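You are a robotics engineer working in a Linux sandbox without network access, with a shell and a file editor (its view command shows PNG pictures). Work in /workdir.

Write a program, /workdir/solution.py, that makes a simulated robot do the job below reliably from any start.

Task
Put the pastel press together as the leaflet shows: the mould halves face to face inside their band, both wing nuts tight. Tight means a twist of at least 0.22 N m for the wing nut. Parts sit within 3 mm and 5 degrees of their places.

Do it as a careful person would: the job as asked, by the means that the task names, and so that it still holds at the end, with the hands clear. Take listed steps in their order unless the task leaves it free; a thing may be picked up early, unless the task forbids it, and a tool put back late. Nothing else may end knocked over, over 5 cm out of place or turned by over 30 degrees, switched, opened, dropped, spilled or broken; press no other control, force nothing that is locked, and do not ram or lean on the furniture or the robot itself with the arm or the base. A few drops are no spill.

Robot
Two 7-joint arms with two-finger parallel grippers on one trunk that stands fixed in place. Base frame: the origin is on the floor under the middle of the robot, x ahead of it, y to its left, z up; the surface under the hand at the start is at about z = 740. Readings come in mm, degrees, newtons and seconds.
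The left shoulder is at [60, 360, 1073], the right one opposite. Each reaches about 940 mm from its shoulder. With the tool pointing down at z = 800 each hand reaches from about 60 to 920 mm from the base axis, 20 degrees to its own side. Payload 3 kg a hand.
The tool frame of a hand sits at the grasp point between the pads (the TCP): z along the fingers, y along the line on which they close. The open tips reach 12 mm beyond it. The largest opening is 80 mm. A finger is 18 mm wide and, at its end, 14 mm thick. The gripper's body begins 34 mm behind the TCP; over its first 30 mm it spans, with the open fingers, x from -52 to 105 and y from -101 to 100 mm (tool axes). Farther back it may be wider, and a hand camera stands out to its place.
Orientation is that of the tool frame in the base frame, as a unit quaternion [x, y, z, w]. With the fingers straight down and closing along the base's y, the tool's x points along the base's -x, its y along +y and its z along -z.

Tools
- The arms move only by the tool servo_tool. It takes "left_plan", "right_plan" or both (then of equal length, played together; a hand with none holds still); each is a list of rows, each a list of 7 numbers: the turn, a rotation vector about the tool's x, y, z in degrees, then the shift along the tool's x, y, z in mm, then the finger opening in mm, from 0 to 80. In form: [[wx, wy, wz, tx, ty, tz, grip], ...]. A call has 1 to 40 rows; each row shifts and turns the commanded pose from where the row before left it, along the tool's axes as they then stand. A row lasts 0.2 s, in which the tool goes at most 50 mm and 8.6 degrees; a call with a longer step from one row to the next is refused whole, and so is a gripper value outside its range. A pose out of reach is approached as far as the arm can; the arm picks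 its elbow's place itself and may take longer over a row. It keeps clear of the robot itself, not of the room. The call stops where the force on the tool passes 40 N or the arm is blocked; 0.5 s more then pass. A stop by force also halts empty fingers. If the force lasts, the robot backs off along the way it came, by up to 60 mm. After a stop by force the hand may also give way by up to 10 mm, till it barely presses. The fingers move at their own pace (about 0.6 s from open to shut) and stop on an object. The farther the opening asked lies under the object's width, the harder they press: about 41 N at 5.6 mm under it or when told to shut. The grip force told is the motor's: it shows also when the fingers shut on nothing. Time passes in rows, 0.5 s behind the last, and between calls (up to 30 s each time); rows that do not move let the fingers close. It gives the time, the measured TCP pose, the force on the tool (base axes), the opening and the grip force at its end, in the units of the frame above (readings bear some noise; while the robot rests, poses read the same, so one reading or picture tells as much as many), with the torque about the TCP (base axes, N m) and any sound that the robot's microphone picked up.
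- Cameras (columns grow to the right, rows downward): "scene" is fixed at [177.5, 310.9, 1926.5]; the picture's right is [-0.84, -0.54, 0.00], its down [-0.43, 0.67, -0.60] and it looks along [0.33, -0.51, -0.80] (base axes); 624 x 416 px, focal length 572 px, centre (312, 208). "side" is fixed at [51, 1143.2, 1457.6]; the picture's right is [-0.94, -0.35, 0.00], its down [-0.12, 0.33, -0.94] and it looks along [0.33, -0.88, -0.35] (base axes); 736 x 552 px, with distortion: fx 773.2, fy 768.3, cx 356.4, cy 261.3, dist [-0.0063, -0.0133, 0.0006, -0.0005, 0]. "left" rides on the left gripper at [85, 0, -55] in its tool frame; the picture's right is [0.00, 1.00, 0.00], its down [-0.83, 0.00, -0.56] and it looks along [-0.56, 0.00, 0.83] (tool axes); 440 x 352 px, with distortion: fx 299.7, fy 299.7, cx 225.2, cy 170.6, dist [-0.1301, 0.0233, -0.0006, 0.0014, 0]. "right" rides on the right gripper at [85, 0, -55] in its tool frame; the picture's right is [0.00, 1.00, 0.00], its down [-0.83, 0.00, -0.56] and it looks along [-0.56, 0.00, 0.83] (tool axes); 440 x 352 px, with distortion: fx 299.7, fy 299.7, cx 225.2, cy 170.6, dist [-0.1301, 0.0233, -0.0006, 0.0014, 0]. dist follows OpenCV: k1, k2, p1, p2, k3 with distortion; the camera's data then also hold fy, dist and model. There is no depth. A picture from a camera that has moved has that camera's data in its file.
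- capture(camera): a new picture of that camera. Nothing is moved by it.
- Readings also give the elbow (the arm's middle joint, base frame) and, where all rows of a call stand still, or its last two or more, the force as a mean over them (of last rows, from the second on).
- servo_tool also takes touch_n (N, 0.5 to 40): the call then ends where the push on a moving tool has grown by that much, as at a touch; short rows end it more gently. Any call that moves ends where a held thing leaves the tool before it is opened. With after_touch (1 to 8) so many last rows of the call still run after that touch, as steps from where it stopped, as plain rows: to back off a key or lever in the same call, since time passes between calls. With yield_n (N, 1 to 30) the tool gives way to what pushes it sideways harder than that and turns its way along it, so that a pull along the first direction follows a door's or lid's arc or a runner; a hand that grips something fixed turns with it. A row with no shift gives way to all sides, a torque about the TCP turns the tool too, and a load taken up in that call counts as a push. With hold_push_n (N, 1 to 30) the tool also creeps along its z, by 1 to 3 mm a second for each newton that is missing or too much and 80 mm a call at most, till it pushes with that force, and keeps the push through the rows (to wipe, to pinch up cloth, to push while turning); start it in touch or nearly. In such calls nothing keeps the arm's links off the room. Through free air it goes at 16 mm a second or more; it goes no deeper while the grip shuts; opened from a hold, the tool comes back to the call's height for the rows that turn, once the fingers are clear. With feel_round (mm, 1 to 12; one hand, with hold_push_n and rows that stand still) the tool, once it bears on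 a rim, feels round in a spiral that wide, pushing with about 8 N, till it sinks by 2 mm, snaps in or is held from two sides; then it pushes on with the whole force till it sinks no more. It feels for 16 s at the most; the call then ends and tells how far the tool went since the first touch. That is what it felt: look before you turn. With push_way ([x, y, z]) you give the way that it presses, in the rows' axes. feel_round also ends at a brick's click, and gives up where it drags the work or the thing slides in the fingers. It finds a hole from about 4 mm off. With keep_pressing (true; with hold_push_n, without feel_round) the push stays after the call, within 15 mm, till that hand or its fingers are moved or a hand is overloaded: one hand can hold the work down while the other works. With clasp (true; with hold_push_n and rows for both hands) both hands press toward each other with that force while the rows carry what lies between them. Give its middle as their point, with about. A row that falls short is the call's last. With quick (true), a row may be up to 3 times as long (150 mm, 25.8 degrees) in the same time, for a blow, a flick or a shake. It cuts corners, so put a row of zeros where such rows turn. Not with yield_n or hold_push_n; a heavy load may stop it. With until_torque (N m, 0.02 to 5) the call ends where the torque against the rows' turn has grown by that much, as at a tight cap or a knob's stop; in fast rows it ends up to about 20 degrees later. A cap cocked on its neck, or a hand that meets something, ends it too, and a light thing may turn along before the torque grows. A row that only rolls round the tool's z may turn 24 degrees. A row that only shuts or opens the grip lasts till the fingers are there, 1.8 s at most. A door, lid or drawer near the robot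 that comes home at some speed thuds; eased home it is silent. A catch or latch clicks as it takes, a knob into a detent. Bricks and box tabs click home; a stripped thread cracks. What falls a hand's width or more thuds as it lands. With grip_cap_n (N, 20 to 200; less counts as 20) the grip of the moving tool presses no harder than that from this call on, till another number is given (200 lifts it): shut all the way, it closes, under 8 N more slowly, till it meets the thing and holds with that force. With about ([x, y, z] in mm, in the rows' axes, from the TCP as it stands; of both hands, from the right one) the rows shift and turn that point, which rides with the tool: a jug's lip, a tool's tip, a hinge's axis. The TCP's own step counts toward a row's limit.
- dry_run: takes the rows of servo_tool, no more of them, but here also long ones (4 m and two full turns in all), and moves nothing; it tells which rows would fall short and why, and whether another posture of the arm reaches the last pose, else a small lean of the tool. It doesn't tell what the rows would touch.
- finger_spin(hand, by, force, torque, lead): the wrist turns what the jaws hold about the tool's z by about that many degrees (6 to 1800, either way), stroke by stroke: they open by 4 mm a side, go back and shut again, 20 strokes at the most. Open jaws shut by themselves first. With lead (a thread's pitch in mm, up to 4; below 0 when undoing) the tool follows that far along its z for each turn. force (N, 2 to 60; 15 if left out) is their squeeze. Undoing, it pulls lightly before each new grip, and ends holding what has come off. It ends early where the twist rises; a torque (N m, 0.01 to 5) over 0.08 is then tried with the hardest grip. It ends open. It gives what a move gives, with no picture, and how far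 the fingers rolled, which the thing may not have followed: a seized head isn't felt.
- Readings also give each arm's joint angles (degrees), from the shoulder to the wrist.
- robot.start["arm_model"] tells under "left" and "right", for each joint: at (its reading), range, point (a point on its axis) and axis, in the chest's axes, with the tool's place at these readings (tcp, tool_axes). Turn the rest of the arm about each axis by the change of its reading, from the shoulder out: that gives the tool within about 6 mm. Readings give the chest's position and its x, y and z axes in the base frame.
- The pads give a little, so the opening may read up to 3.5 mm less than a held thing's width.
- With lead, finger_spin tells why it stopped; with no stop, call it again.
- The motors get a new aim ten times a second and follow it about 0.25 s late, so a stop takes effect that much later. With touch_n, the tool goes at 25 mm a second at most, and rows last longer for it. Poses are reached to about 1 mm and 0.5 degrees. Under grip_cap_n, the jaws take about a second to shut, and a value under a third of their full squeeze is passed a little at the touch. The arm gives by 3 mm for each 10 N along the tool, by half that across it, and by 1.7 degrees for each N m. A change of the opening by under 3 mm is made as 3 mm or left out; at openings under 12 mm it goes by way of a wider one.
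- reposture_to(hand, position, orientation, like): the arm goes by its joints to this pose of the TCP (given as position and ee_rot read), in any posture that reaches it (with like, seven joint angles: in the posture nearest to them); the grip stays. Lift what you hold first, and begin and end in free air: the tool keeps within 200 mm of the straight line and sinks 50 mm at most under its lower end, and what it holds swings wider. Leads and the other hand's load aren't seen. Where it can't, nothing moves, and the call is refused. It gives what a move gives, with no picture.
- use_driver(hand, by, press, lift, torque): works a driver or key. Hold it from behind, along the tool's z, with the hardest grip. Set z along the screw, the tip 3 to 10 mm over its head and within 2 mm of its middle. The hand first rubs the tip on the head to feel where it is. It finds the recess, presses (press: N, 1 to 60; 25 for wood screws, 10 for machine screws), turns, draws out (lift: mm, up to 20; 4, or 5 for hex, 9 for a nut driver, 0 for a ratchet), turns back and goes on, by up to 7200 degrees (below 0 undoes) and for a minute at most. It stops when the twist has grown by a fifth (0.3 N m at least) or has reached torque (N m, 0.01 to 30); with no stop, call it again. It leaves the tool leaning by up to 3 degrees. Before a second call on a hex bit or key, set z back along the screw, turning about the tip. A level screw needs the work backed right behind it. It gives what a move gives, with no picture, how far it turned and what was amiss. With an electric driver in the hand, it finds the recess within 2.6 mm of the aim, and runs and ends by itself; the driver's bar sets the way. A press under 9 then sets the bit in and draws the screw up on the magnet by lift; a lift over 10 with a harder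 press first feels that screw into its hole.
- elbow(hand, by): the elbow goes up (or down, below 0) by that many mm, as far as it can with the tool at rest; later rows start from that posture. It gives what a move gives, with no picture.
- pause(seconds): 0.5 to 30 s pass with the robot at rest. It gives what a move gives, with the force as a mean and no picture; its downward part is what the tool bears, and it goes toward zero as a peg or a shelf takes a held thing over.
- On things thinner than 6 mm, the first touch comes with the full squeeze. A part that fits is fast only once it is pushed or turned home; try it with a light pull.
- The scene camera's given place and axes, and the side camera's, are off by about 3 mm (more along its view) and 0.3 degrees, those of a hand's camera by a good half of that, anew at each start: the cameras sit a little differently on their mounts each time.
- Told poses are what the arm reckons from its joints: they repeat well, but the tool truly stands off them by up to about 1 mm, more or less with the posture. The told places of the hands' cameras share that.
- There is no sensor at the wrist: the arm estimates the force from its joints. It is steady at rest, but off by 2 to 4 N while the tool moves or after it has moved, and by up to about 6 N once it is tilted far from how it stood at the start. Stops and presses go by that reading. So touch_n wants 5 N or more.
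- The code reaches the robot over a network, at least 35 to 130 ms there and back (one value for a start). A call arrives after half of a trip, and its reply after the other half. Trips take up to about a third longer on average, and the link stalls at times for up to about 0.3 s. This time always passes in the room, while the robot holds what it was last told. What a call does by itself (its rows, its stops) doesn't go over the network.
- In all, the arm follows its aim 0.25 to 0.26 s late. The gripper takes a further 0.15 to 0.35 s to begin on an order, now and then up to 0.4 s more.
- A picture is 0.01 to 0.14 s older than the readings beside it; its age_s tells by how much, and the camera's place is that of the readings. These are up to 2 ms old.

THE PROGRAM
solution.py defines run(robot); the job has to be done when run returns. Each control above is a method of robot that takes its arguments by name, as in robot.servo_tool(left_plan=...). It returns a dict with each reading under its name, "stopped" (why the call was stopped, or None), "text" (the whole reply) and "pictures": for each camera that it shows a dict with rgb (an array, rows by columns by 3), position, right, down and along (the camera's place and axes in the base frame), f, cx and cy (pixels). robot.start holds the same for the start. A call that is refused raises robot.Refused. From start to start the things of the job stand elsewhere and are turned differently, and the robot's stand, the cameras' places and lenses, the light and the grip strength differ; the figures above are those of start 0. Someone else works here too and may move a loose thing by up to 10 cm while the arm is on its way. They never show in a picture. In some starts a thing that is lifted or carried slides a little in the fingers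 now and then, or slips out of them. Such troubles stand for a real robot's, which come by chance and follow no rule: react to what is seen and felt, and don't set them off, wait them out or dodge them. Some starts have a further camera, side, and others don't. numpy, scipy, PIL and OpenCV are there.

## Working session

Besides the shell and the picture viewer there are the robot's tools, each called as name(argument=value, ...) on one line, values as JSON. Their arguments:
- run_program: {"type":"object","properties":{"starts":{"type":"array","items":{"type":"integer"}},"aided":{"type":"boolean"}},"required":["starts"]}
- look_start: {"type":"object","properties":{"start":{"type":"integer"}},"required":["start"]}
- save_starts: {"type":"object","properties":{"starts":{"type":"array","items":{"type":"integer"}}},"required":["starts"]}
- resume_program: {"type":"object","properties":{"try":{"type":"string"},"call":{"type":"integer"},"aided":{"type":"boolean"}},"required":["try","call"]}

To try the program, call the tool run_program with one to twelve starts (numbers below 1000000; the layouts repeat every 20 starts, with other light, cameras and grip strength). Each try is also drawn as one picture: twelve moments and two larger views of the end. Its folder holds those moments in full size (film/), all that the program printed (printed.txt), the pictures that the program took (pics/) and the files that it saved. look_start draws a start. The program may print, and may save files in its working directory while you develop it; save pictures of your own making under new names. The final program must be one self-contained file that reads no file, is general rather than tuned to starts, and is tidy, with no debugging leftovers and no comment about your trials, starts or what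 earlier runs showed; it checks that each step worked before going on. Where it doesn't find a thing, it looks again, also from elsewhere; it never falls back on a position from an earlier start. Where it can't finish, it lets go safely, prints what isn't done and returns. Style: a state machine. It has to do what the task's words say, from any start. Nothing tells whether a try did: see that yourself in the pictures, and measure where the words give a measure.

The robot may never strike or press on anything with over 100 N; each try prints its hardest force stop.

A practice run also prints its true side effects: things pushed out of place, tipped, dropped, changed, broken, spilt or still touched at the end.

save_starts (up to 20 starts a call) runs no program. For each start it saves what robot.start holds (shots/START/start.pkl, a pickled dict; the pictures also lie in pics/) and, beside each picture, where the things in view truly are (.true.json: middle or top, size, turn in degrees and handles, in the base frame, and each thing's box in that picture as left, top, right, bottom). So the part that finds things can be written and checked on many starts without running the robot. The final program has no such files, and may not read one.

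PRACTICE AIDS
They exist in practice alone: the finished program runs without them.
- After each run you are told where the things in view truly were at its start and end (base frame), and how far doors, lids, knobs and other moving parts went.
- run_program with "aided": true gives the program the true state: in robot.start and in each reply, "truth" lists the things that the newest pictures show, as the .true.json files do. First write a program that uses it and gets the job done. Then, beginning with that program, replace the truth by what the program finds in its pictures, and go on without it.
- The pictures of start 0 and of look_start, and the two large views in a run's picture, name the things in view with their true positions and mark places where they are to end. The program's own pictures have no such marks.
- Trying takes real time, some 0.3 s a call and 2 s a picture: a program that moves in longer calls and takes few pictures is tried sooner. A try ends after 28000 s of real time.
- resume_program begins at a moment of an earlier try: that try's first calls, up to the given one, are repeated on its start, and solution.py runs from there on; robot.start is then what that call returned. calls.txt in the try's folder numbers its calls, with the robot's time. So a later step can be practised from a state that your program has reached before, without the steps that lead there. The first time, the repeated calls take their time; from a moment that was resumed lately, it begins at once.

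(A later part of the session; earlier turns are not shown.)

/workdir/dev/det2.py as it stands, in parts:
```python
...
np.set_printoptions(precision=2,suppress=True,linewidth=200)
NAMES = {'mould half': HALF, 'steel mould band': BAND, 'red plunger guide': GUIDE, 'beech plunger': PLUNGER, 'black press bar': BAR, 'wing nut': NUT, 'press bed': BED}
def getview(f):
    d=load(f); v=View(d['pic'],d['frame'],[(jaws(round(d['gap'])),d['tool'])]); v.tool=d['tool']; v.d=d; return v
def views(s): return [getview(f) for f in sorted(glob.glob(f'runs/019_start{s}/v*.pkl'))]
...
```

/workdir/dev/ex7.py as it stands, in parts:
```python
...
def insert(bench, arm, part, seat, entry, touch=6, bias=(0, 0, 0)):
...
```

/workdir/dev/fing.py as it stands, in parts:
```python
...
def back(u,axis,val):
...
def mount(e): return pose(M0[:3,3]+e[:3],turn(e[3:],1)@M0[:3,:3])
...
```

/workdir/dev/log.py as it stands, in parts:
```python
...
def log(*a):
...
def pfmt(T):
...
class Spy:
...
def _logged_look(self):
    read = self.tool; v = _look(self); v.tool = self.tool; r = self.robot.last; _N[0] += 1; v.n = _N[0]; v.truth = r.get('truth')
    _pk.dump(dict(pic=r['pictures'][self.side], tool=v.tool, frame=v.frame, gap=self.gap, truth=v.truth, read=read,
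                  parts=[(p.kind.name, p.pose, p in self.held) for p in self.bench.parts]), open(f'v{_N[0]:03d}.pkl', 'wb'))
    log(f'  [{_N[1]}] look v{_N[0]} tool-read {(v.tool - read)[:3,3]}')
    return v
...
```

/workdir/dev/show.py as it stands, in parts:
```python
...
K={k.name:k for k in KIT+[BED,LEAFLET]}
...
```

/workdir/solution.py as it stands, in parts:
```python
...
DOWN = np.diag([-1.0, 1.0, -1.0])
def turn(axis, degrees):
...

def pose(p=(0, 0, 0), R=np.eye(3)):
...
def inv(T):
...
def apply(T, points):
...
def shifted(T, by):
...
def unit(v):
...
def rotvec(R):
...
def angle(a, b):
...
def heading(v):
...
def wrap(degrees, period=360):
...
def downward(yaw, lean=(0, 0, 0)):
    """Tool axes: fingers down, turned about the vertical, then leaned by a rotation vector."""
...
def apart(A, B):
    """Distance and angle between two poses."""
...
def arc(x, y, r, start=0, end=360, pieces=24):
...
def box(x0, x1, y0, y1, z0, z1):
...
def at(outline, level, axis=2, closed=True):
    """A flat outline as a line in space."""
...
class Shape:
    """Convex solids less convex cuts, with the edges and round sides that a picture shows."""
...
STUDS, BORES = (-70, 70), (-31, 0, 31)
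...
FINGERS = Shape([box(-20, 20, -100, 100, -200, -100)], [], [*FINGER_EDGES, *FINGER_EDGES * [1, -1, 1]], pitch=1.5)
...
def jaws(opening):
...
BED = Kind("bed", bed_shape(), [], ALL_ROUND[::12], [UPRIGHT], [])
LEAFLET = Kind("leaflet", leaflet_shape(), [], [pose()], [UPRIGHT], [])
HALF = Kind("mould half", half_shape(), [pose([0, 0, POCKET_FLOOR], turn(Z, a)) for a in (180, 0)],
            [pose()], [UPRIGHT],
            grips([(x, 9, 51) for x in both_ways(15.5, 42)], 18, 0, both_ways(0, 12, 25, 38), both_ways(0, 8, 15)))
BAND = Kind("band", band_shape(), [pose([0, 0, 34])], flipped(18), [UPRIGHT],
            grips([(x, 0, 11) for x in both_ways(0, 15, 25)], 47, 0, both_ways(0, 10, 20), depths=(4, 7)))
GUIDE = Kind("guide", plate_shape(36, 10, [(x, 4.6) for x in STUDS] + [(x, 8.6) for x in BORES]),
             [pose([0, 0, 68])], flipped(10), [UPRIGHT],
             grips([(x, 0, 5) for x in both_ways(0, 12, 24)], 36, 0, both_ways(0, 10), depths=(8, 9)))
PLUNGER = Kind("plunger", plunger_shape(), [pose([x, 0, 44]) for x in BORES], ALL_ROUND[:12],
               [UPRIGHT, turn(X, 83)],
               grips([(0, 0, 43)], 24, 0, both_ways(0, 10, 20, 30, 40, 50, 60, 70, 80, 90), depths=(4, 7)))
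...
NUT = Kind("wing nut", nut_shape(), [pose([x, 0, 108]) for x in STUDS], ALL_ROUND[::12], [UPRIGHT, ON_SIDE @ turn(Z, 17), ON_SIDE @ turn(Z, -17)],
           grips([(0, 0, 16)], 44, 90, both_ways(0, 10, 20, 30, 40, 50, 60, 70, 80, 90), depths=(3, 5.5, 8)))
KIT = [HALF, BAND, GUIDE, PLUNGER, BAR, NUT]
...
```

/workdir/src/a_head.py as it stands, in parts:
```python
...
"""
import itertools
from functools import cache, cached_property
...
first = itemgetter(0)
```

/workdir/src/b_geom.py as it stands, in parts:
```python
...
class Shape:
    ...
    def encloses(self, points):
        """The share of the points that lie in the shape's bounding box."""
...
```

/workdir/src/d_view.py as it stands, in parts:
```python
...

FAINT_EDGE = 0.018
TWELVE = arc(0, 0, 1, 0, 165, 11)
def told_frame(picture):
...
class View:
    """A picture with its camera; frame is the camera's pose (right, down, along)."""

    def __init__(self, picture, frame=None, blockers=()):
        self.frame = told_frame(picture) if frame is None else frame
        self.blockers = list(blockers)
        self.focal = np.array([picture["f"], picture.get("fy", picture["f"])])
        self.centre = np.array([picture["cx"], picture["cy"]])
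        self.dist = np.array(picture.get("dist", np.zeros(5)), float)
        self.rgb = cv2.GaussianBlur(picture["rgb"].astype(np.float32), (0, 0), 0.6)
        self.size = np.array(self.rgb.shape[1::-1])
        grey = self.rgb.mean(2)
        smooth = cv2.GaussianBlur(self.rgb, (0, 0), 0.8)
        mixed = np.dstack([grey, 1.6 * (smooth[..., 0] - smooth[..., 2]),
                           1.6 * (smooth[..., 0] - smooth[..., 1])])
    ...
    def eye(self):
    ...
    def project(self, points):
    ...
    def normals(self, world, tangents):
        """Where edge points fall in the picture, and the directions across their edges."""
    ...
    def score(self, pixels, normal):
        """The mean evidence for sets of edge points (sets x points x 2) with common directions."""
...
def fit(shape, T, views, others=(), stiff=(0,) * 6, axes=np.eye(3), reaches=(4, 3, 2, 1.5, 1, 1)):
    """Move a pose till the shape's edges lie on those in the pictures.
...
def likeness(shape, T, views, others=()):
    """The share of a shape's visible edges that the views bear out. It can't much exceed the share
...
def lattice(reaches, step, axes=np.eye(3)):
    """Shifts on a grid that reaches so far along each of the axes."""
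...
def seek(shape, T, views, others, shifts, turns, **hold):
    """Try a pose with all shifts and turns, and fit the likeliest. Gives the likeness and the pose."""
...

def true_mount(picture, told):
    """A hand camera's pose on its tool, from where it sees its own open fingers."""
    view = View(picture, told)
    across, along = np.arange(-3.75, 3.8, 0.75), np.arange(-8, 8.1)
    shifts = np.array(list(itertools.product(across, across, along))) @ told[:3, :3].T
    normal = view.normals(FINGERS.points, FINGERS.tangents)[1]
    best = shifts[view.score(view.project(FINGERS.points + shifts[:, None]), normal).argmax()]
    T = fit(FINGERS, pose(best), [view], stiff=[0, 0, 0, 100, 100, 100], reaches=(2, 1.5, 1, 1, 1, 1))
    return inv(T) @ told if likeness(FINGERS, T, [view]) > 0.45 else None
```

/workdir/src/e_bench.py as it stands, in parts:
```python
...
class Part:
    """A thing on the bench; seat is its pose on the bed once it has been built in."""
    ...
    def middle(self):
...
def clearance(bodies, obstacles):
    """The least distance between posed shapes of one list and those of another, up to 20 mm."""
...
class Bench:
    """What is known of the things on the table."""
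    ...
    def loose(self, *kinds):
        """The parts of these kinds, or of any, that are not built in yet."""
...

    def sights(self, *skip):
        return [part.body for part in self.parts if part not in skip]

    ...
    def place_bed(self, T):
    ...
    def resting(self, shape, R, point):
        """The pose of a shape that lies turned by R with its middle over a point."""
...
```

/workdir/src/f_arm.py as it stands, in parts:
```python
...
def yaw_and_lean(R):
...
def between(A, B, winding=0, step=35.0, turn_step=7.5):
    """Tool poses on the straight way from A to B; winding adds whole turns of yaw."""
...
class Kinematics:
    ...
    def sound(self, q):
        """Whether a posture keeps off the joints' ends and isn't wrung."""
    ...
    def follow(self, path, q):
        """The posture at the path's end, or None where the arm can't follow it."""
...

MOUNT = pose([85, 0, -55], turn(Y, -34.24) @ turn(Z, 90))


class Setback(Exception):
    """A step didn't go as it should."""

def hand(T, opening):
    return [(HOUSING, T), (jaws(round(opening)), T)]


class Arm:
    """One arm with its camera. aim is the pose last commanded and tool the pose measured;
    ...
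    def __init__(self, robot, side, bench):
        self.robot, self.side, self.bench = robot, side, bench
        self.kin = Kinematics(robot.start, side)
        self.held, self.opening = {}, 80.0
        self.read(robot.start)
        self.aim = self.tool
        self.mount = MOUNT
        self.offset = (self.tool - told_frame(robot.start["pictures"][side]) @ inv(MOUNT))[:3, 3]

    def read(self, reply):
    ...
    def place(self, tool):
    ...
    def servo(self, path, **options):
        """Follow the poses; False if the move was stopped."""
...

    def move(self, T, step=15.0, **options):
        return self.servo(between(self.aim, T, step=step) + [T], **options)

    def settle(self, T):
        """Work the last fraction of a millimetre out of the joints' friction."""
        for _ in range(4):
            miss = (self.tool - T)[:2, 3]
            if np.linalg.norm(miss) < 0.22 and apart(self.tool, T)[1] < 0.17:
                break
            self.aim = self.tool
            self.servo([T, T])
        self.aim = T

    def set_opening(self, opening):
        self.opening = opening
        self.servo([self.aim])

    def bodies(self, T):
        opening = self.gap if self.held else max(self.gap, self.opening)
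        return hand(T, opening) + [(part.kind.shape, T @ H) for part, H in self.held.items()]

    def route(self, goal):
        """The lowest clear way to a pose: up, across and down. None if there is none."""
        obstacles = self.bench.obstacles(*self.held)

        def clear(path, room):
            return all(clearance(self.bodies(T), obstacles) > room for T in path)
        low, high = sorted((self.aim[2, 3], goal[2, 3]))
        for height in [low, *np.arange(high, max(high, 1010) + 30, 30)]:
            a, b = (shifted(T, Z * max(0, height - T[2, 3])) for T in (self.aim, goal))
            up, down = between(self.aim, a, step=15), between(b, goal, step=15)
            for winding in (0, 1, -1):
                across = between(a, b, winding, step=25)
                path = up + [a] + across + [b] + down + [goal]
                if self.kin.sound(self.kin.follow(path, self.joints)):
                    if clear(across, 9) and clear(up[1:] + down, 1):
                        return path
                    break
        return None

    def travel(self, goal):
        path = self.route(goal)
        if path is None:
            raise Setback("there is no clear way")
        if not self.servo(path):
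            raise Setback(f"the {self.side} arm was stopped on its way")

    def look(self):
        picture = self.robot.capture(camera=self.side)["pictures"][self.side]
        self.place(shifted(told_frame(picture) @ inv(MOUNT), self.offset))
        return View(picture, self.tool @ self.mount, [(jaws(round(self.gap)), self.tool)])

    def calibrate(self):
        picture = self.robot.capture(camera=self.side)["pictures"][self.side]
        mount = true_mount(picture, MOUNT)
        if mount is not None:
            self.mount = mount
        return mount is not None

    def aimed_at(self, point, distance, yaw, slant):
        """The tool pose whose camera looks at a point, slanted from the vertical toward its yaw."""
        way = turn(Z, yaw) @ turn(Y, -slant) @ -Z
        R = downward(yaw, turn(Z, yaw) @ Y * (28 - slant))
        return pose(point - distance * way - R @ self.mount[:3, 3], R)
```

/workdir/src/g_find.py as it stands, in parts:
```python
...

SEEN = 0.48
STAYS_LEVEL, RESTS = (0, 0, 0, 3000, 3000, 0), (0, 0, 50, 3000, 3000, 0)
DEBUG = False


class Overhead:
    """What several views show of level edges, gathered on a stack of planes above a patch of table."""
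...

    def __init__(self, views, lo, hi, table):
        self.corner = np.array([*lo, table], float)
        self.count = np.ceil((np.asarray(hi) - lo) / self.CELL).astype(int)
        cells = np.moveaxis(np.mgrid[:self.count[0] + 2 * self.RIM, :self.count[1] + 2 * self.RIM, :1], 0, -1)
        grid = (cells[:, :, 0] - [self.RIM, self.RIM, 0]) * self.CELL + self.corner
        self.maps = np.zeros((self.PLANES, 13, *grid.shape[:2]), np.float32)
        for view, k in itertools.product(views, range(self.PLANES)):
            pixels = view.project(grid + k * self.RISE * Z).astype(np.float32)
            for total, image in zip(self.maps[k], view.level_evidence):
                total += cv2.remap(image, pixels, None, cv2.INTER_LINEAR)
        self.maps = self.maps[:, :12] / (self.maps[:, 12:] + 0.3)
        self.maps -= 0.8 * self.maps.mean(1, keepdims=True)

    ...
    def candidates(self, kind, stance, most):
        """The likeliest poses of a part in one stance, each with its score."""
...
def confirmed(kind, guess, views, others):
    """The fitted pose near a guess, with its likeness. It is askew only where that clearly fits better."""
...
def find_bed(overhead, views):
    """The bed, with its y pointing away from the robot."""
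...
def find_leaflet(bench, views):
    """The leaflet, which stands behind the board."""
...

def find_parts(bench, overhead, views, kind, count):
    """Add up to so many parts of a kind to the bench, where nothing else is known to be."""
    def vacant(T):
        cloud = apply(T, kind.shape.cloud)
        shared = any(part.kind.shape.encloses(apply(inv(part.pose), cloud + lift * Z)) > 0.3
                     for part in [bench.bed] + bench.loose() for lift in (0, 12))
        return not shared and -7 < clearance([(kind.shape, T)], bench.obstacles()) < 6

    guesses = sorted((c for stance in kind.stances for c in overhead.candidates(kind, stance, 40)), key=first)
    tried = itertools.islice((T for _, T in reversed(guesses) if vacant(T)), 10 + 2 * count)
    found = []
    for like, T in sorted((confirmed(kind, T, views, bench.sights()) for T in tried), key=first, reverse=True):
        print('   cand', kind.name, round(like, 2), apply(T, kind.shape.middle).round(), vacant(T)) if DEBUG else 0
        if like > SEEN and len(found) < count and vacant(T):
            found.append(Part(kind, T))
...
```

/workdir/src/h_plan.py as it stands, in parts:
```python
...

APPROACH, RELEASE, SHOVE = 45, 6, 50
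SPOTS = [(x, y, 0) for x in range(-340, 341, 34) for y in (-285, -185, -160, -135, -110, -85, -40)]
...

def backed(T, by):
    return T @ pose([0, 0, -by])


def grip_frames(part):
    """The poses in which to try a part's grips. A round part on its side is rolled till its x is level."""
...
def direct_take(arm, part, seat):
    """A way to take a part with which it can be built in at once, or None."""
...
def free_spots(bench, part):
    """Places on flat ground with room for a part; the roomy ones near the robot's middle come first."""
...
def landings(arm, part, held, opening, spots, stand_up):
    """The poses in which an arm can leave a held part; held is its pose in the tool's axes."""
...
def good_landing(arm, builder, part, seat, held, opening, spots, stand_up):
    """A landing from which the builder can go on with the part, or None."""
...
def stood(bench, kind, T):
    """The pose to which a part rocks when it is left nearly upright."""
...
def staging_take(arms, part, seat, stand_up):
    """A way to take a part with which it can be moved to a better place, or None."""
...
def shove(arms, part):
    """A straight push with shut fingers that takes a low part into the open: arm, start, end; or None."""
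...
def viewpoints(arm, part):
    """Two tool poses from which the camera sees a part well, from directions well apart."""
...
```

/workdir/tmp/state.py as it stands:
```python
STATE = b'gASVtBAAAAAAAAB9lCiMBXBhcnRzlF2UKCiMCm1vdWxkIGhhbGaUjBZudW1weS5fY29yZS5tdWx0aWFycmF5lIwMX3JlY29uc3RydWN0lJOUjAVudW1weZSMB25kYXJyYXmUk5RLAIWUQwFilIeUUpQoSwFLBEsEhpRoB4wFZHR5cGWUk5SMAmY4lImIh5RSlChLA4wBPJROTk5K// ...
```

```bash
cd /workdir && python3 - <<'E'
s=open('src/f_arm.py').read()
i=s.index('    def move(self'); j=s.index('    def bodies(self')
s=s[:i]+'''    def move(self, T, step=15.0, **options):
        """Go straight to a pose, reckoned from where the tool really is."""
        askew = apart(self.aim, self.tool)[1] > 0.8
        self.aim = pose(self.tool[:3, 3], (self.tool if askew else self.aim)[:3, :3])
        return self.servo(between(self.aim, T, step=step) + [T], **options)

    def settle(self, T, point):
        """Work the joints' friction out of the level position of a point that rides with the tool."""
        for _ in range(4):
            miss = (apply(T, point) - apply(self.tool, point)) * [1, 1, 0]
            spin = rotvec(T[:3, :3] @ self.tool[:3, :3].T)[2]
            if np.linalg.norm(miss) < 0.2 and abs(spin) < 0.2:
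                break
            R = turn(Z, 0.6 * spin * (abs(spin) > 0.2)) @ self.aim[:3, :3]
            self.servo([pose(self.aim[:3, 3] + 0.8 * miss, R)] * 2)

    def feel(self, way, distance, force=7, step=2.0):
        """Go along a direction till something holds the tool up twice running. Gives the way left."""
        end = self.tool[:3, 3] @ way + distance
        for _ in range(5):
            before = self.tool[:3, 3] @ way
            goal = shifted(self.aim, (end - before) * way)
            if self.servo(between(self.aim, goal, step=step), touch_n=force):
                break
            if not before + 1.5 < self.tool[:3, 3] @ way < end - 1:
                break
        return end - self.tool[:3, 3] @ way

    def set_opening(self, opening):
        self.opening = opening
        self.servo([self.aim])

    def back_off(self, distance=APPROACH):
        self.move(backed(self.aim, distance), 10)

'''+s[j:]
i=s.index('    def route(self'); j=s.index('    def aimed_at(')
s=s[:i]+'''    def route(self, goal):
        """The lowest clear way to a pose: up, across and down. None if there is none."""
        obstacles = self.bench.obstacles(*self.held)
        far = self.bench.bed is not None and np.linalg.norm((goal - self.tool)[:2, 3]) > 60
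        headroom = [(HEADROOM, self.bench.bed.pose)] if far else []

        def clear(path, room, extra=()):
            return all(clearance(self.bodies(T), [*extra, *obstacles]) > room for T in path)
        low, high = sorted((self.aim[2, 3], goal[2, 3]))
        for height in [low, *np.arange(high, max(high, 1030) + 25, 25)]:
            a, b = (shifted(T, Z * max(0, height - T[2, 3])) for T in (self.aim, goal))
            up, down = between(self.aim, a, step=15), between(b, goal, step=15)
            for winding in (0, 1, -1):
                across = between(a, b, winding, step=25)
                path = up + [a] + across + [b] + down + [goal]
                if self.kin.sound(self.kin.follow(path, self.joints)):
                    if clear(across, 9, headroom) and clear(up[1:] + down, 1):
                        return path
                    break
        return None

    def travel(self, goal):
        """Go to a pose by a clear way, if need be by way of the arm's parking place."""
        self.aim = pose(self.tool[:3, 3], self.aim[:3, :3])
        path = self.route(goal)
        if path is None and goal is not self.parked:
            self.travel(self.parked)
            path = self.route(goal)
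        if path is None:
            raise Setback("there is no clear way")
        if not self.servo(path):
            raise Setback(f"the {self.side} arm was stopped on its way")

    def look(self):
        picture = self.robot.capture(camera=self.side)["pictures"][self.side]
        self.place(shifted(told_frame(picture) @ inv(MOUNT), self.offset))
        return View(picture, self.tool, self.mount, jaws(round(self.gap)))

    def look_from(self, T):
        self.travel(T)
        return self.look()

    def calibrate(self, views):
        """Learn how the camera sits on the hand from views with open fingers, and correct them."""
        mounts = [mount for mount in map(true_mount, views) if mount is not None]
        if mounts:
            turns = [rotvec(mount[:3, :3] @ MOUNT[:3, :3].T) for mount in mounts]
            self.mount = pose(np.median(mounts, 0)[:3, 3], turn(np.median(turns, 0), 1) @ MOUNT[:3, :3])
        for view in views:
            view.frame = view.tool @ self.mount

'''+s[j:]
s=s.replace('''MOUNT = pose([85, 0, -55], turn(Y, -34.24) @ turn(Z, 90))
''','''PARKED = {"left": (420, 300, 1030), "right": (480, -480, 1030)}
HEADROOM = Shape([box(-1500, 1500, -1000, 1000, -60, 54)])
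APPROACH = 45
''')
s=s.replace('''def hand(T, opening):''','''def backed(T, by):
    return T @ pose([0, 0, -by])


def hand(T, opening):''')
s=s.replace("        self.mount = MOUNT\n","        self.mount, self.parked = MOUNT, pose(PARKED[side], DOWN)\n")
s=s.replace("\n\n\n\nPARKED","\n\n\nPARKED")
open('src/f_arm.py','w').write(s)

s=open('src/h_plan.py').read()
s=s.replace('''def backed(T, by):
    return T @ pose([0, 0, -by])


''','').replace("APPROACH, RELEASE, SHOVE = 45, 6, 50","RELEASE, SHOVE = 6, 50")
open('src/h_plan.py','w').write(s)

s=open('src/d_view.py').read()
s=s.replace('''FAINT_EDGE = 0.018''','''MOUNT = pose([85, 0, -55], turn(Y, -34.24) @ turn(Z, 90))
FAINT_EDGE = 0.018''')
s=s.replace('''    """A picture with its camera; frame is the camera's pose (right, down, along)."""

    def __init__(self, picture, frame=None, blockers=()):
        self.frame = told_frame(picture) if frame is None else frame
        self.blockers = list(blockers)
''','''    """A hand camera's picture; frame is the camera's pose (right, down, along)."""

    def __init__(self, picture, tool, mount, fingers):
        self.tool, self.frame, self.blockers = tool, tool @ mount, [(fingers, tool)]
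''')
i=s.index('def true_mount(')
s=s[:i]+'''def true_mount(view):
    """A hand camera's pose on its tool, from where it sees its own open fingers; or None."""
    view = copy.copy(view)
    view.frame, view.blockers = MOUNT, []
    shifts = lattice((3.75, 3.75, 7.5), 0.75, MOUNT[:3, :3])
    normal = view.normals(FINGERS.points, FINGERS.tangents)[1]
    best = shifts[view.score(view.project(FINGERS.points + shifts[:, None]), normal).argmax()]
    T = fit(FINGERS, pose(best), [view], stiff=[0, 0, 0, 100, 100, 100], reaches=(2, 1.5, 1, 1, 1, 1))
    return inv(T) @ MOUNT if likeness(FINGERS, T, [view]) > 0.45 else None
'''
open('src/d_view.py','w').write(s)
s=open('src/a_head.py').read().replace("import itertools","import copy\nimport itertools")
open('src/a_head.py','w').write(s)

s=open('src/g_find.py').read()
i=s.index('def find_parts(')
s=s[:i]+'''def vacant(bench, kind, T, *skip):
    """Whether a part could rest at a pose without being in something else."""
    cloud = apply(T, kind.shape.cloud)
    shared = any(part.kind.shape.encloses(apply(inv(part.pose), cloud + lift * Z)) > 0.3
                 for part in [bench.bed] + bench.loose() if part not in skip for lift in (0, 12))
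    return not shared and -7 < clearance([(kind.shape, T)], bench.obstacles(*skip)) < 6


def sightings(bench, overhead, views, kind, tries, *skip):
    """Poses at which the views may show a part of a kind, each with its likeness; the best first."""
    guesses = sorted((c for stance in kind.stances for c in overhead.candidates(kind, stance, 4 * tries)), key=first)
    tried = itertools.islice((T for _, T in reversed(guesses) if vacant(bench, kind, T, *skip)), tries)
    found = [confirmed(kind, T, views, bench.sights(*skip)) for T in tried]
    return sorted((s for s in found if vacant(bench, kind, s[1], *skip)), key=first, reverse=True)


def recognise(bench, part, views, reach):
    """Where the views show a part, at or within reach of its last pose, and its likeness there."""
    like, T = confirmed(part.kind, part.pose, views, bench.sights(part))
    overhead = Overhead(views, part.middle[:2] - reach, part.middle[:2] + reach, TABLE)
    rivals = [(score - 0.04, other) for score, other in sightings(bench, overhead, views, part.kind, 3, part)]
    return max([(like, T)] + rivals, key=first)
'''
s=s.replace("SEEN = 0.48\n","TABLE, SEEN = 740, 0.46\n").replace("DEBUG = False\n","")
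s=s.replace("def __init__(self, views, lo, hi, table):","def __init__(self, views, lo, hi):").replace("[*lo, table]","[*lo, TABLE]").replace("+ reach, TABLE)","+ reach)")
open('src/g_find.py','w').write(s)
E
cat > src/i_job.py <<'E'


# ---------------------------------------------------------------------------------- the job

# The second half can't go into the pocket while a finger is beside the first: it waits on the rim.
ON_RIM = pose([0, 18.5, 14])
IN_HAND, IN_PRESS = (0.5, 20, 0.5, 20, 0.5, 20), (2, 2, 20, 3000, 3000, 20)
SECOND_TRIES = [(0, 0, 0), (0, 0, 0), *at(arc(0, 0, 0.6, 0, 270, 3), 0, closed=False),
                *at(arc(0, 0, 1.1, 45, 315, 3), 0, closed=False)]
PITCH, LEAD_IN = 1.25, 6.5
FORK, FORK_LAG, CLEAR_OF_WINGS = 28, 50, 56
TIGHT, MOST_SETBACKS, MOST_ROUNDS = 0.32, 14, 14


class Job:
    """The state machine: each state is a method that returns the next state."""

    def __init__(self, robot):
        self.robot, self.bench = robot, Bench()
        self.right, self.left = self.arms = [Arm(robot, side, self.bench) for side in ("right", "left")]
        self.steps = [(kind, seat) for kind in KIT for seat in kind.seats]
        self.loose_nuts = len(STUDS)
        self.part = self.take = self.stand_up = None
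        self.surveys = self.setbacks = self.rounds = self.misses = 0
        self.idle_twist = 0.0

    def run(self):
        state = self.survey
        while state:
            try:
                state = state()
            except (Setback, self.robot.Refused) as trouble:
                print(f"setback in {state.__name__}: {trouble}")
                self.setbacks += 1
                over = self.setbacks > MOST_SETBACKS
                state = None if state == self.finish and over else self.finish if over else self.recover
        for kind, _ in self.steps:
            print(f"not done: a {kind.name} is not in its place")
        print(f"not done: {self.loose_nuts} of the wing nuts not proved tight" if self.loose_nuts else "done")

    # Helpers

    @property
    def seat(self):
        """Where the present part is to be let go, in the bed's axes."""
        kind, seat = self.steps[0]
        return ON_RIM if seat is HALF.seats[1] else seat

    def use(self, arm):
        """Get the other arm out of the way."""
        for other in self.arms:
            if other is not arm and apart(other.tool, other.parked)[0] > 30:
                other.travel(other.parked)
        return arm

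    def is_at(self, part, seat, slack=(2.2, 2.2, 2.2)):
        """Whether a part stands at a pose on the bed; a round part may be turned any way."""
        there = inv(self.bench.bed.pose) @ part.pose
        for T in (there @ twin for twin in part.kind.twins):
            askew = angle(T[:3, 2], Z) / 2 if part.kind.slack else apart(T, seat)[1]
            if np.all(np.abs(T - seat)[:3, 3] < slack) and askew < 4:
                part.pose = self.bench.bed.pose @ T
                return True
        return False

    def sight_held(self, arm):
        """See how the part lies in the fingers now. Gives the view."""
        part, view = self.part, arm.look()
        axes = view.tool[:3, :3]
        turns = [turn(axes[:, 1], a) for a in np.arange(-9, 9.1, 1) * min(3, 100 / part.kind.shape.radius)]
        like, T = seek(part.kind.shape, part.pose, [view], self.bench.sights(part),
                       lattice((8, 0, 8), 0.8, axes), turns, stiff=IN_HAND, axes=axes)
        self.note("hand", like, T)
        if like < 0.3 or abs(arm.gap - self.take.grip.width) > 5:
            raise Setback(f"the {part.kind.name} isn't in the fingers as it should be")
        part.pose, arm.held[part] = T, inv(view.tool) @ T
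        return view

    def sight_press(self, view, *kinds):
        """Correct the bed's pose, and that of the parts of these kinds on it, from a near view."""
        bench = self.bench
        bench.place_bed(fit(BED.shape, bench.bed.pose, [view], bench.sights(bench.bed), IN_PRESS))
        for part in bench.built(*kinds):
            part.pose = fit(part.kind.shape, part.pose, [view], bench.sights(part), IN_PRESS)

    def put_down(self, arm, T):
        """Leave the held part at a pose on the ground."""
        part = self.part
        arm.travel(shifted(T @ inv(arm.held[part]), 15 * Z))
        self.sight_held(arm)
        arm.move(shifted(T @ inv(arm.held[part]), 8 * Z), 5)
        if arm.feel(-Z, (arm.tool - T @ inv(arm.held[part]))[2, 3] + 1) > 5:
            raise Setback("something is in the way where the part was to go")
        arm.held = {}
        arm.set_opening(self.take.opening)
        arm.back_off()

    def over_stud(self, nut, yaw, height):
        return pose(apply(self.bench.bed.pose, [*nut.seat[:2, 3], height]), downward(yaw))

    def sweep(self, nut, yaw, height, step=17, **options):
        """Turn the right hand about a nut's stud, to a yaw; it never passes the wrist's blind side."""
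        now = 20 + wrap(yaw_and_lean(self.right.aim[:3, :3])[0] - 20)
        count = int(abs(yaw - now) / step) + 1
        heights = np.linspace(apply(inv(self.bench.bed.pose), self.right.aim[:3, 3])[2], height, count + 1)
        path = [self.over_stud(nut, *at_) for at_ in zip(np.linspace(now, yaw, count + 1), heights)]
        return self.right.servo(path[1:] + path[-1:] * options.pop("rest", 0), **options)

    def straddle(self, nut):
        """Bring the open fingers down on both sides of a nut on its stud."""
        arm = self.use(self.right)
        T = self.over_stud(nut, 30, nut.seat[2, 3] + 16)
        arm.opening = CLEAR_OF_WINGS
        arm.travel(shifted(T, APPROACH * Z))
        view = arm.look()
        self.sight_press(view)
        turns = [turn(Z, a) for a in range(-90, 90, 6)]
        like, nut.pose = seek(NUT.shape, nut.pose, [view], self.bench.sights(nut),
                              lattice((0, 0, 8), 0.8), turns, stiff=(20, 20, 0, 3000, 3000, 0))
        self.note("straddle", like, nut.pose)
        T = self.over_stud(nut, 30, nut.seat[2, 3] + 16)
        arm.move(shifted(T, 25 * Z))
        if like < 0.3 or arm.feel(-Z, (arm.tool - T)[2, 3], 10, 4) > 3:
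            raise Setback("the wing nut isn't on its stud")

    def wind(self, nut, fast):
        """One stroke with the fingers as a fork on a nut's wings. Gives the twist that it withstood."""
        arm, height = self.right, nut.seat[2, 3] + 16
        yaw = 35 + wrap(heading(nut.pose[:3, 0]) - FORK_LAG + 22 - 35, 180)
        self.sweep(nut, yaw, height, 22.5)
        arm.set_opening(FORK)
        if not (self.sweep(nut, -95, height, until_torque=0.28) if fast else self.sweep(nut, yaw - 12, height) and False):
            for _ in range(12):
                yaw = yaw_and_lean(arm.aim[:3, :3])[0]
                self.sweep(nut, yaw - 4, height, rest=3)
                if arm.torque[2] - self.idle_twist > TIGHT + 0.1 or yaw < -105:
                    break
        loaded = arm.torque[2]
        nut.pose = pose(nut.pose[:3, 3], turn(Z, yaw_and_lean(arm.tool[:3, :3])[0] + FORK_LAG))
        arm.set_opening(CLEAR_OF_WINGS)
        self.idle_twist = arm.torque[2]
        self.note("twist", loaded - self.idle_twist, nut.pose)
        return loaded - self.idle_twist

    def note(self, *_):
        pass

    # States

    def survey(self):
        """Look over the whole table, each time from other places, and find what is still loose."""
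        bench, views = self.bench, []
        aside, yaw = [(0, 0), (-60, 25), (60, -25)][self.surveys % 3]
        self.surveys += 1
        for arm, lanes in ((self.left, (10, 170)), (self.right, (-150, -310, -470, -630))):
            self.use(arm).set_opening(80)
            places = [(570, y, 10) for y in lanes] + [(790, y, 25) for y in lanes[::-1]]
            goals = [arm.aimed_at(np.array([x, y + aside, TABLE + 10]), 320, yaw, slant) for x, y, slant in places]
            seen = [arm.look_from(T) for T in goals if arm.route(T)]
            arm.calibrate(seen)
            views += seen
        overhead = Overhead(views, (400, -820), (930, 280))
        if bench.bed is None:
            bench.bed = find_bed(overhead, views)
            if bench.bed is None:
                raise Setback("the bed is not to be seen")
            bench.parts.append(bench.bed)
            bench.parts.append(find_leaflet(bench, views))
        bench.parts = [part for part in bench.parts if part not in bench.loose()]
        for kind in KIT:
            wanted = sum(step[0] is kind for step in self.steps)
            for like, T in sightings(bench, overhead, views, kind, 5 * wanted + 3) if wanted else []:
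                if like > SEEN and len(bench.loose(kind)) < wanted and vacant(bench, kind, T):
                    bench.parts.append(Part(kind, T))
                    self.note("found " + kind.name, like, T)
        return self.survey if len(bench.loose()) < len(self.steps) and self.surveys == 1 else self.next_part

    def next_part(self):
        """Choose the handiest part for the leaflet's next step."""
        if not self.steps:
            return self.tighten
        if self.bench.bed is None or not self.bench.loose(self.steps[0][0]):
            if self.surveys >= 6:
                return self.finish
            return self.survey
        self.part = min(self.bench.loose(self.steps[0][0]), key=lambda part: (
            np.linalg.norm(part.middle - self.bench.bed.middle) + 500 * (part.tilt > 45)))
        return self.locate

    def locate(self):
        """Take two near views of the part."""
        part = self.part
        self.rounds += 1
        if self.rounds > MOST_ROUNDS:
            return self.finish
        _, poses, arm = max(((*viewpoints(arm, part), arm) for arm in self.arms),
                            key=lambda option: option[0] + 0.2 * (option[2] is self.right))
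        if not poses:
            return self.search
        self.use(arm).opening = 80
        views = [arm.look_from(T) for T in sorted(poses, key=lambda T: apart(T, arm.tool)[1])]
        like, T = recognise(self.bench, part, views, 70)
        self.note("locate", like, T)
        if like < SEEN:
            return self.search
        moved, part.pose = np.linalg.norm(apply(T, part.kind.shape.middle) - part.middle), T
        return self.locate if moved > 30 else self.choose

    def search(self):
        """Look for the part around the place where it was, or else all over the table."""
        part, views = self.part, []
        arm = self.use(self.left if part.middle[1] > -30 else self.right)
        arm.opening = 80
        for aside, slant in itertools.product((-70, 70), (12, 30)):
            T = arm.aimed_at(np.array([part.middle[0] + 3 * (slant - 21), part.middle[1] + aside, TABLE]), 320, 0, slant)
            if arm.route(T):
                views.append(arm.look_from(T))
        like, T = recognise(self.bench, part, views, 170)
        self.note("search", like, T)
        if like < SEEN:
            self.bench.parts.remove(part)
            return self.survey if self.surveys < 6 else self.finish
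        part.pose = T
        return self.locate

    def choose(self):
        """Build the part in if a grip allows it; else stand it up, move it or push it free first."""
        part, seat = self.part, self.steps[0][1]
        if part.kind is NUT and self.is_at(part, shifted(seat, 4 * Z), (2.2, 2.2, 6)):
            return self.run_down
        if self.is_at(part, seat):
            return self.tick_off
        if self.seat is ON_RIM and self.is_at(part, ON_RIM, (2.2, 5, 2.2)):
            return self.join
        self.take, self.stand_up = direct_take(self.right, part, self.seat), None
        leaning = part.kind is NUT and part.tilt > 10 and abs(part.tilt - 90) > 10
        for stand_up in () if leaning else (True, False) if part.tilt > 45 else (True,):
            if not self.take:
                self.take, self.stand_up = staging_take(self.arms, part, self.seat, stand_up), stand_up
        if self.take and not (part.tilt > 45 and self.misses % 3 == 2):
            return self.pick
        return self.push

    def push(self):
        """Push a part that can't be gripped into the open."""
        part, plan = self.part, shove(self.arms, self.part)
        self.misses = 0
        if plan is None:
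            raise Setback(f"there is no way to get at the {part.kind.name}")
        arm, A, B = plan
        self.use(arm).set_opening(0)
        arm.travel(shifted(A, 25 * Z))
        if arm.feel(-Z, (arm.tool - A)[2, 3], 8, 3) < 3:
            start = arm.tool[:3, 3]
            arm.feel(unit((B - A)[:3, 3]), SHOVE, 9, 4)
            part.pose = shifted(part.pose, 0.9 * (arm.tool[:3, 3] - start) * [1, 1, 0])
        arm.move(shifted(arm.aim, APPROACH * Z), 10)
        return self.locate

    def pick(self):
        """Grip the part, lift it and see how it lies in the fingers."""
        part, take = self.part, self.take
        arm, shape = self.use(take.arm), part.kind.shape
        arm.set_opening(take.opening)
        view = arm.look_from(backed(take.tool, APPROACH))
        T = fit(shape, part.pose, [view], self.bench.sights(part), (1, 1, 50, 3000, 3000, 1))
        like = likeness(shape, T, [view], self.bench.sights(part))
        self.note("pick", like, T)
        if like < 0.35:
            return self.locate
        tool, held = T @ inv(part.pose) @ take.tool, inv(take.tool) @ part.pose
        part.pose = T
        self.misses += 1
        arm.move(backed(tool, 28))
        arm.settle(backed(tool, 28), np.zeros(3))
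        if arm.feel(tool[:3, 2], (tool - arm.tool)[:3, 3] @ tool[:3, 2], 9, 3.5) > 3:
            raise Setback(f"the fingers met something on their way to the {part.kind.name}")
        arm.set_opening(0)
        if abs(arm.gap - take.grip.width) > 4.5:
            raise Setback(f"the fingers missed the {part.kind.name}")
        arm.held[part] = inv(take.grip.tool) if self.stand_up is None else held
        if arm.feel(Z, 30, 15, 5) > 5:
            raise Setback(f"the {part.kind.name} didn't come up")
        self.sight_held(arm)
        self.misses = 0
        return self.build_in if self.stand_up is None else self.set_down

    def set_down(self):
        """Leave the part where it can be gripped better."""
        arm, part = self.take.arm, self.part
        T = good_landing(arm, self.right, part, self.seat, arm.held[part], self.take.opening,
                         free_spots(self.bench, part), self.stand_up)
        if T is None:
            raise Setback(f"there is no place to set the {part.kind.name} down as it is held")
        self.put_down(arm, T)
        part.pose = stood(self.bench, part.kind, T) if self.stand_up else T
        return self.locate

    def build_in(self):
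        """Lower the part into its place; where it catches, look again and try a little aside."""
        arm, part, bench, seat = self.right, self.part, self.bench, self.seat
        entry = 0 if seat is ON_RIM else part.kind.entry
        mates = [HALF] if part.kind is BAND else [GUIDE] if part.kind is PLUNGER else []
        home = part.kind.entry - LEAD_IN if part.kind is NUT else 0

        def goal(height):
            T = bench.bed.pose @ seat
            strays = [(mate.pose @ inv(mate.seat) @ seat - T)[:3, 3] * [1, 1, 0] for mate in bench.built(*mates)]
            return shifted(T, height * Z + sum(strays) / max(1, len(strays))) @ inv(arm.held[part])
        arm.travel(goal(entry + 9))
        for aside in SECOND_TRIES:
            self.sight_press(self.sight_held(arm), *mates)
            way_in = hand(goal(home), self.take.grip.width + RELEASE)
            if clearance(way_in, bench.obstacles(part)) < -1 or angle(goal(0)[:3, 2], -Z) > 18:
                raise Setback(f"the {part.kind.name} has slid too far in the fingers")
            over = shifted(goal(entry + 3), aside)
            arm.move(over, 5)
            arm.settle(over, arm.held[part][:3, 3])
            left = arm.feel(-Z, (arm.tool - goal(home))[2, 3] + 2) - 2
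            self.note("left", left, part.pose)
            if left < 2:
                break
            arm.feel(Z, (goal(entry + 9) - arm.tool)[2, 3], 20, 4)
        else:
            raise Setback(f"the {part.kind.name} doesn't go in")
        if part.kind is NUT:
            return self.start_thread
        arm.held = {}
        arm.set_opening(self.take.grip.width + RELEASE)
        arm.move(shifted(arm.aim, APPROACH * Z), 10)
        return self.check_seat

    def check_seat(self):
        """See that the part has stayed where it was let go."""
        part, view = self.part, self.right.look()
        self.sight_press(view)
        like, T = seek(part.kind.shape, part.pose, [view], self.bench.sights(part),
                       lattice((3, 3, 6), 1), [np.eye(3)], stiff=(0.5, 0.5, 2, 20, 20, 0.5))
        self.note("seat", like, T)
        if like < 0.4:
            return self.locate
        part.pose = T
        if self.is_at(part, self.steps[0][1]):
            return self.tick_off
        return self.join if self.seat is ON_RIM and self.is_at(part, ON_RIM, (2.2, 5, 2.2)) else self.locate

    def join(self):
        """Squeeze the second half off the rim against the first, so that it drops into the pocket."""
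        arm, bed = self.use(self.right), self.bench.bed

        def astride(gap, height=52):
            return bed.pose @ pose([15.5, (gap - 36) / 2, height], downward(180))
        arm.set_opening(72)
        arm.travel(astride(54, 95))
        if arm.feel(-Z, (arm.tool - astride(54))[2, 3], 9, 4) > 3:
            raise Setback("the fingers didn't get down beside the halves")
        for arm.opening in (58, 52, 46, 40, 36):
            arm.servo([astride(arm.opening)] * 3)
        for opening in (0, 42, 0):
            arm.set_opening(opening)
        joined = abs(arm.gap - 36) < 2.5
        arm.set_opening(50)
        arm.move(shifted(arm.aim, APPROACH * Z), 10)
        for half, seat in zip(self.bench.built(HALF) + [self.part], HALF.seats):
            half.pose = bed.pose @ seat
        return self.check_seat if joined else self.locate

    def start_thread(self):
        """Turn the nut onto the thread by its wing tips, half a turn and again half a turn."""
        arm, nut = self.right, self.part
        stud = pose(apply(self.bench.bed.pose, self.seat[:3, 3]))
        for stroke in range(2):
            grip = arm.aim
            arm.servo([stud @ pose(-PITCH * a / 360 * Z, turn(Z, -a)) @ inv(stud) @ grip
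                       for a in range(9, 181, 9)], until_torque=0.3)
            held, arm.held = arm.held[nut], {}
            arm.set_opening(CLEAR_OF_WINGS)
            if stroke == 0:
                arm.servo([stud @ pose(-PITCH / 2 * Z, turn(Z, -a)) @ inv(stud) @ grip for a in range(171, -1, -9)])
                arm.set_opening(0)
                arm.held[nut] = held
        arm.move(shifted(arm.aim, APPROACH * Z), 10)
        return self.run_down

    def run_down(self):
        """Wind the nut down its stud till it bears on the bar."""
        nut = self.part
        nut.seat = self.seat
        try:
            self.straddle(nut)
            if not any(self.wind(nut, True) > TIGHT for _ in range(18)):
                raise Setback("the wing nut turns without drawing in")
        finally:
            nut.seat = None
        self.right.move(shifted(self.right.aim, APPROACH * Z), 10)
        nut.pose[2, 3] = (self.bench.bed.pose @ self.seat)[2, 3]
        return self.check_seat

    def tick_off(self):
        kind, self.part.seat = self.steps.pop(0)
        self.rounds = self.misses = 0
        print(f"{kind.name} is in")
        return self.next_part

    def tighten(self):
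        """With both nuts down, prove each of them tight."""
        self.loose_nuts = len(STUDS)
        for nut in self.bench.built(NUT):
            self.straddle(nut)
            if not any(self.wind(nut, False) > TIGHT for _ in range(8)):
                raise Setback("a wing nut doesn't come tight")
            self.right.move(shifted(self.right.aim, APPROACH * Z), 10)
            self.loose_nuts -= 1
        return self.finish

    def free_hands(self):
        """Set down what a hand still holds, and draw the hands back."""
        for arm in self.arms:
            if arm.held and arm.gap > 8:
                part = self.part
                arm.feel(Z, 25 + part.kind.entry, 20, 4)
                places = landings(arm, part, arm.held[part], self.take.opening, free_spots(self.bench, part), False)
                self.put_down(arm, next(places, self.take.frame))
            elif apart(arm.tool, arm.parked)[0] > 30:
                for part in arm.held:
                    part.pose = self.bench.resting(part.kind.shape, part.pose[:3, :3], part.middle)
                arm.held = {}
                if arm.opening == 0 and arm.gap > 3 or arm.opening == FORK:
                    arm.set_opening(min(80, arm.gap + (28 if arm.opening else 8)))
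                arm.back_off()

    def recover(self):
        self.free_hands()
        return self.next_part

    def finish(self):
        if any(arm.held for arm in self.arms) or self.loose_nuts:
            self.free_hands()
        self.use(None)


def run(robot):
    Job(robot).run()
E
python3 - <<'E'
s=open('/workdir/src/e_bench.py').read()
s=s.replace('''    def sights(self''','''    def built(self, *kinds):
        return [part for part in self.parts if part.seat is not None and part.kind in kinds]

    def sights(self''',1)
open('/workdir/src/e_bench.py','w').write(s)
s=open('/workdir/dev/log.py').read()
s=s[:s.index('NAMES = {')].replace("frame=v.frame,","frame=v.frame, mount=self.mount,")
s+='''
def _note(self, tag, value, T):
    rel = '' if self.bench.bed is None else pfmt(inv(self.bench.bed.pose) @ T)
    H = [pfmt(inv(a.tool) @ T) for a in self.arms if a.held]
    log(f'NOTE {tag} {value:.2f} v{_N[0]} {rel} tilt {angle(T[:3,2],Z):.1f}', *H)
Job.note = _note
def _wrap(name):
    f = getattr(Job, name)
    def g(self):
        log(f'STATE {name} call {_N[1]} t {self.right.clock} {self.left.clock}', self.part.kind.name if self.part else '')
        if name in ('next_part', 'locate', 'choose', 'tighten'):
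            ps = self.bench.parts
            _pk.dump(dict(parts=[(p.kind.name, p.pose, p.seat) for p in ps], part=ps.index(self.part) if self.part in ps else None, steps=len(self.steps), state=name,
                          arms=[(a.mount, a.offset, a.opening) for a in self.arms], start={k: self.robot.start[k] for k in ('arm_model', 'chest position', 'chest axes')}), open(f'state_{_N[1]:04d}_{name}.pkl', 'wb'))
        try:
            return f(self)
        except Exception as e:
            log('SETBACK', name, repr(e))
            raise
    g.__name__ = name; setattr(Job, name, g)
for _n in 'survey next_part locate search choose push pick set_down build_in check_seat join start_thread run_down tick_off tighten recover finish'.split(): _wrap(_n)
_print = print
def print(*a, **k):
    if 'file' in k: return _print(*a, **k)
    log('PRINT', *a)
    if not str(a[0]).endswith(' is in'): _print(*a)
def run(robot):
    robot = Spy(robot)
    if 'STATE' not in globals(): return Job(robot).run()
    import base64
    S = _pk.loads(base64.b64decode(STATE)); K = {k.name: k for k in KIT + [BED, LEAFLET]}
    st = dict(robot.pause(seconds=0.5)); st.update(S['start']); st['pictures'] = {s: robot.capture(camera=s)['pictures'][s] for s in ('left', 'right')}
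    robot.start = st; job = Job(robot); B = job.bench
    for n, T, seat in S['parts']:
        p = Part(K[n], T); p.seat = seat; B.parts.append(p)
    B.bed = [p for p in B.parts if p.kind is BED][0]
    for a, (a.mount, a.offset, a.opening) in zip(job.arms, S['arms']) if False else []: pass
    for a, m in zip(job.arms, S['arms']): a.mount, a.offset, a.opening = m
    job.steps = job.steps[len(job.steps) - S['steps']:]; job.part = None if S['part'] is None else B.parts[S['part']]; job.surveys = 1
    real = job.survey
    def first_state():
        job.survey = real; return getattr(job, S['state'])
    job.survey = first_state; job.run()
'''
open('/workdir/dev/log.py','w').write(s)
s=open('/workdir/dev/det2.py').read().replace("View(d['pic'],d['frame'],[(jaws(round(d['gap'])),d['tool'])]); v.tool=d['tool']","View(d['pic'],d['tool'],inv(d['tool'])@d['frame'],jaws(round(d['gap'])))")
open('/workdir/dev/det2.py','w').write(s)
s=open('/workdir/dev/show.py').read().replace("View(d['pic'],d['frame'],[(jaws(round(d['gap'])),d['tool'])]); v.tool=d['tool']","View(d['pic'],d['tool'],inv(d['tool'])@d['frame'],jaws(round(d['gap'])))")
open('/workdir/dev/show.py','w').write(s)
E
cat > dev/st.py <<'E'
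import sys,pickle,base64,glob
f=sorted(glob.glob(f'/workdir/runs/{sys.argv[1]}*/state_{int(sys.argv[2]):04d}_*.pkl'))[-1]; print(f)
open('/workdir/tmp/state.py','w').write('\nSTATE = %r\n'%base64.b64encode(open(f,'rb').read()))
E
cat > tmp/x.py <<'E'
import sys; sys.path.insert(0,'/workdir/dev')
from det2 import *
for s in (203,205,210,218):
    vs=views(s); M=[true_mount(v) for v in vs]
    for sl in (slice(0,4),slice(4,12)):
        m=[x for x in M[sl] if x is not None]
        print(s,len(m),np.median(m,0)[:3,3],np.std(m,0)[:3,3],np.std([rotvec(x[:3,:3]@MOUNT[:3,:3].T) for x in m],0),(inv(vs[sl][0].tool)@vs[sl][0].frame)[:3,3])
E
python3 tmp/x.py; dev/mk.sh dev/log.py; python3 -c "
import os; os.chdir('/tmp'); exec(open('/workdir/solution.py').read())"; python3 -m pyflakes solution.py 2>&1 | head
```

```text
203 4 [ 86.69   1.7  -56.38] [0.02 0.01 0.01] [0.01 0.   0.  ] [ 86.78   1.71 -56.39]
203 8 [ 84.45   1.19 -51.58] [0.01 0.01 0.01] [0.01 0.   0.  ] [ 84.45   1.2  -51.57]
205 4 [ 85.45   0.39 -54.75] [0.01 0.01 0.01] [0.   0.   0.01] [ 85.53   0.38 -54.8 ]
205 8 [ 85.22   1.05 -55.7 ] [0.02 0.01 0.01] [0.01 0.01 0.01] [ 85.27   1.05 -55.7 ]
210 4 [ 85.79   1.63 -57.48] [0.01 0.01 0.01] [0.01 0.   0.  ] [ 85.85   1.62 -57.53]
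210 8 [ 85.53  -1.24 -54.08] [0.03 0.01 0.02] [0.01 0.   0.01] [ 85.56  -1.22 -54.08]
218 4 [ 83.42  -1.91 -52.75] [0.02 0.   0.01] [0. 0. 0.] [ 83.5   -1.93 -52.8 ]
218 8 [ 86.95   1.19 -58.49] [0.02 0.01 0.01] [0.01 0.01 0.01] [ 86.97   1.21 -58.51]
python3.13: No module named pyflakes
```

run_program(starts=[0])

```text
start 0: the program ran to its end; ended at 848 s after 269 calls; force stops 0; side effects: none; picture: runs/020_start0/film.png
truly, at the start (base frame, mm): mould half middle [743.0, -75.0, 781.0], turned 90.0 degrees; mould half middle [715.0, 11.0, 781.0], turned -16.0 degrees; steel mould band middle [564.0, -45.0, 760.0], turned 175.0 degrees; red plunger guide middle [588.0, -300.0, 764.0], turned -90.0 degrees; beech plunger middle [643.0, -353.0, 776.0], turned -161.0 degrees; beech plunger middle [617.0, -661.0, 776.0], turned 65.0 degrees; beech plunger middle [615.0, -560.0, 776.0], turned 37.0 degrees; black press bar middle [683.0, -555.0, 758.0], turned -90.0 degrees; wing nut middle [575.0, -453.0, 760.0], turned -179.0 degrees; wing nut middle [737.0, -664.0, 760.0], turned 19.0 degrees; press board middle [673.0, -300.0, 752.0], turned -90.0 degrees; press bed middle [733.0, -300.0, 812.0], turned -90.0 degrees
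truly, at the end (base frame, mm): mould half middle [722.0, -300.0, 789.0], turned 90.0 degrees; mould half middle [849.0, 133.0, 750.0], turned -28.0 degrees; steel mould band middle [564.0, -45.0, 760.0], turned 175.0 degrees; red plunger guide middle [588.0, -300.0, 764.0], turned -90.0 degrees; beech plunger middle [643.0, -353.0, 776.0], turned -161.0 degrees; beech plunger middle [617.0, -661.0, 776.0], turned 65.0 degrees; beech plunger middle [615.0, -560.0, 776.0], turned 37.0 degrees; black press bar middle [683.0, -555.0, 758.0], turned -90.0 degrees; wing nut middle [578.0, -453.0, 760.0], turned -179.0 degrees; wing nut middle [739.0, -663.0, 760.0], turned 19.0 degrees; press board middle [673.0, -300.0, 752.0], turned -90.0 degrees; press bed middle [733.0, -300.0, 812.0], turned -90.0 degrees
not done: a mould half is not in its place
not done: a band is not in its place
not done: a guide is not in its place
not done: a plunger is not in its place
not done: a plunger is not in its place
not done: a plunger is not in its place
not done: a bar is not in its place
not done: a wing nut is not in its place
not done: a wing nut is not in its place
not done: 2 of the wing nuts not proved tight
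```

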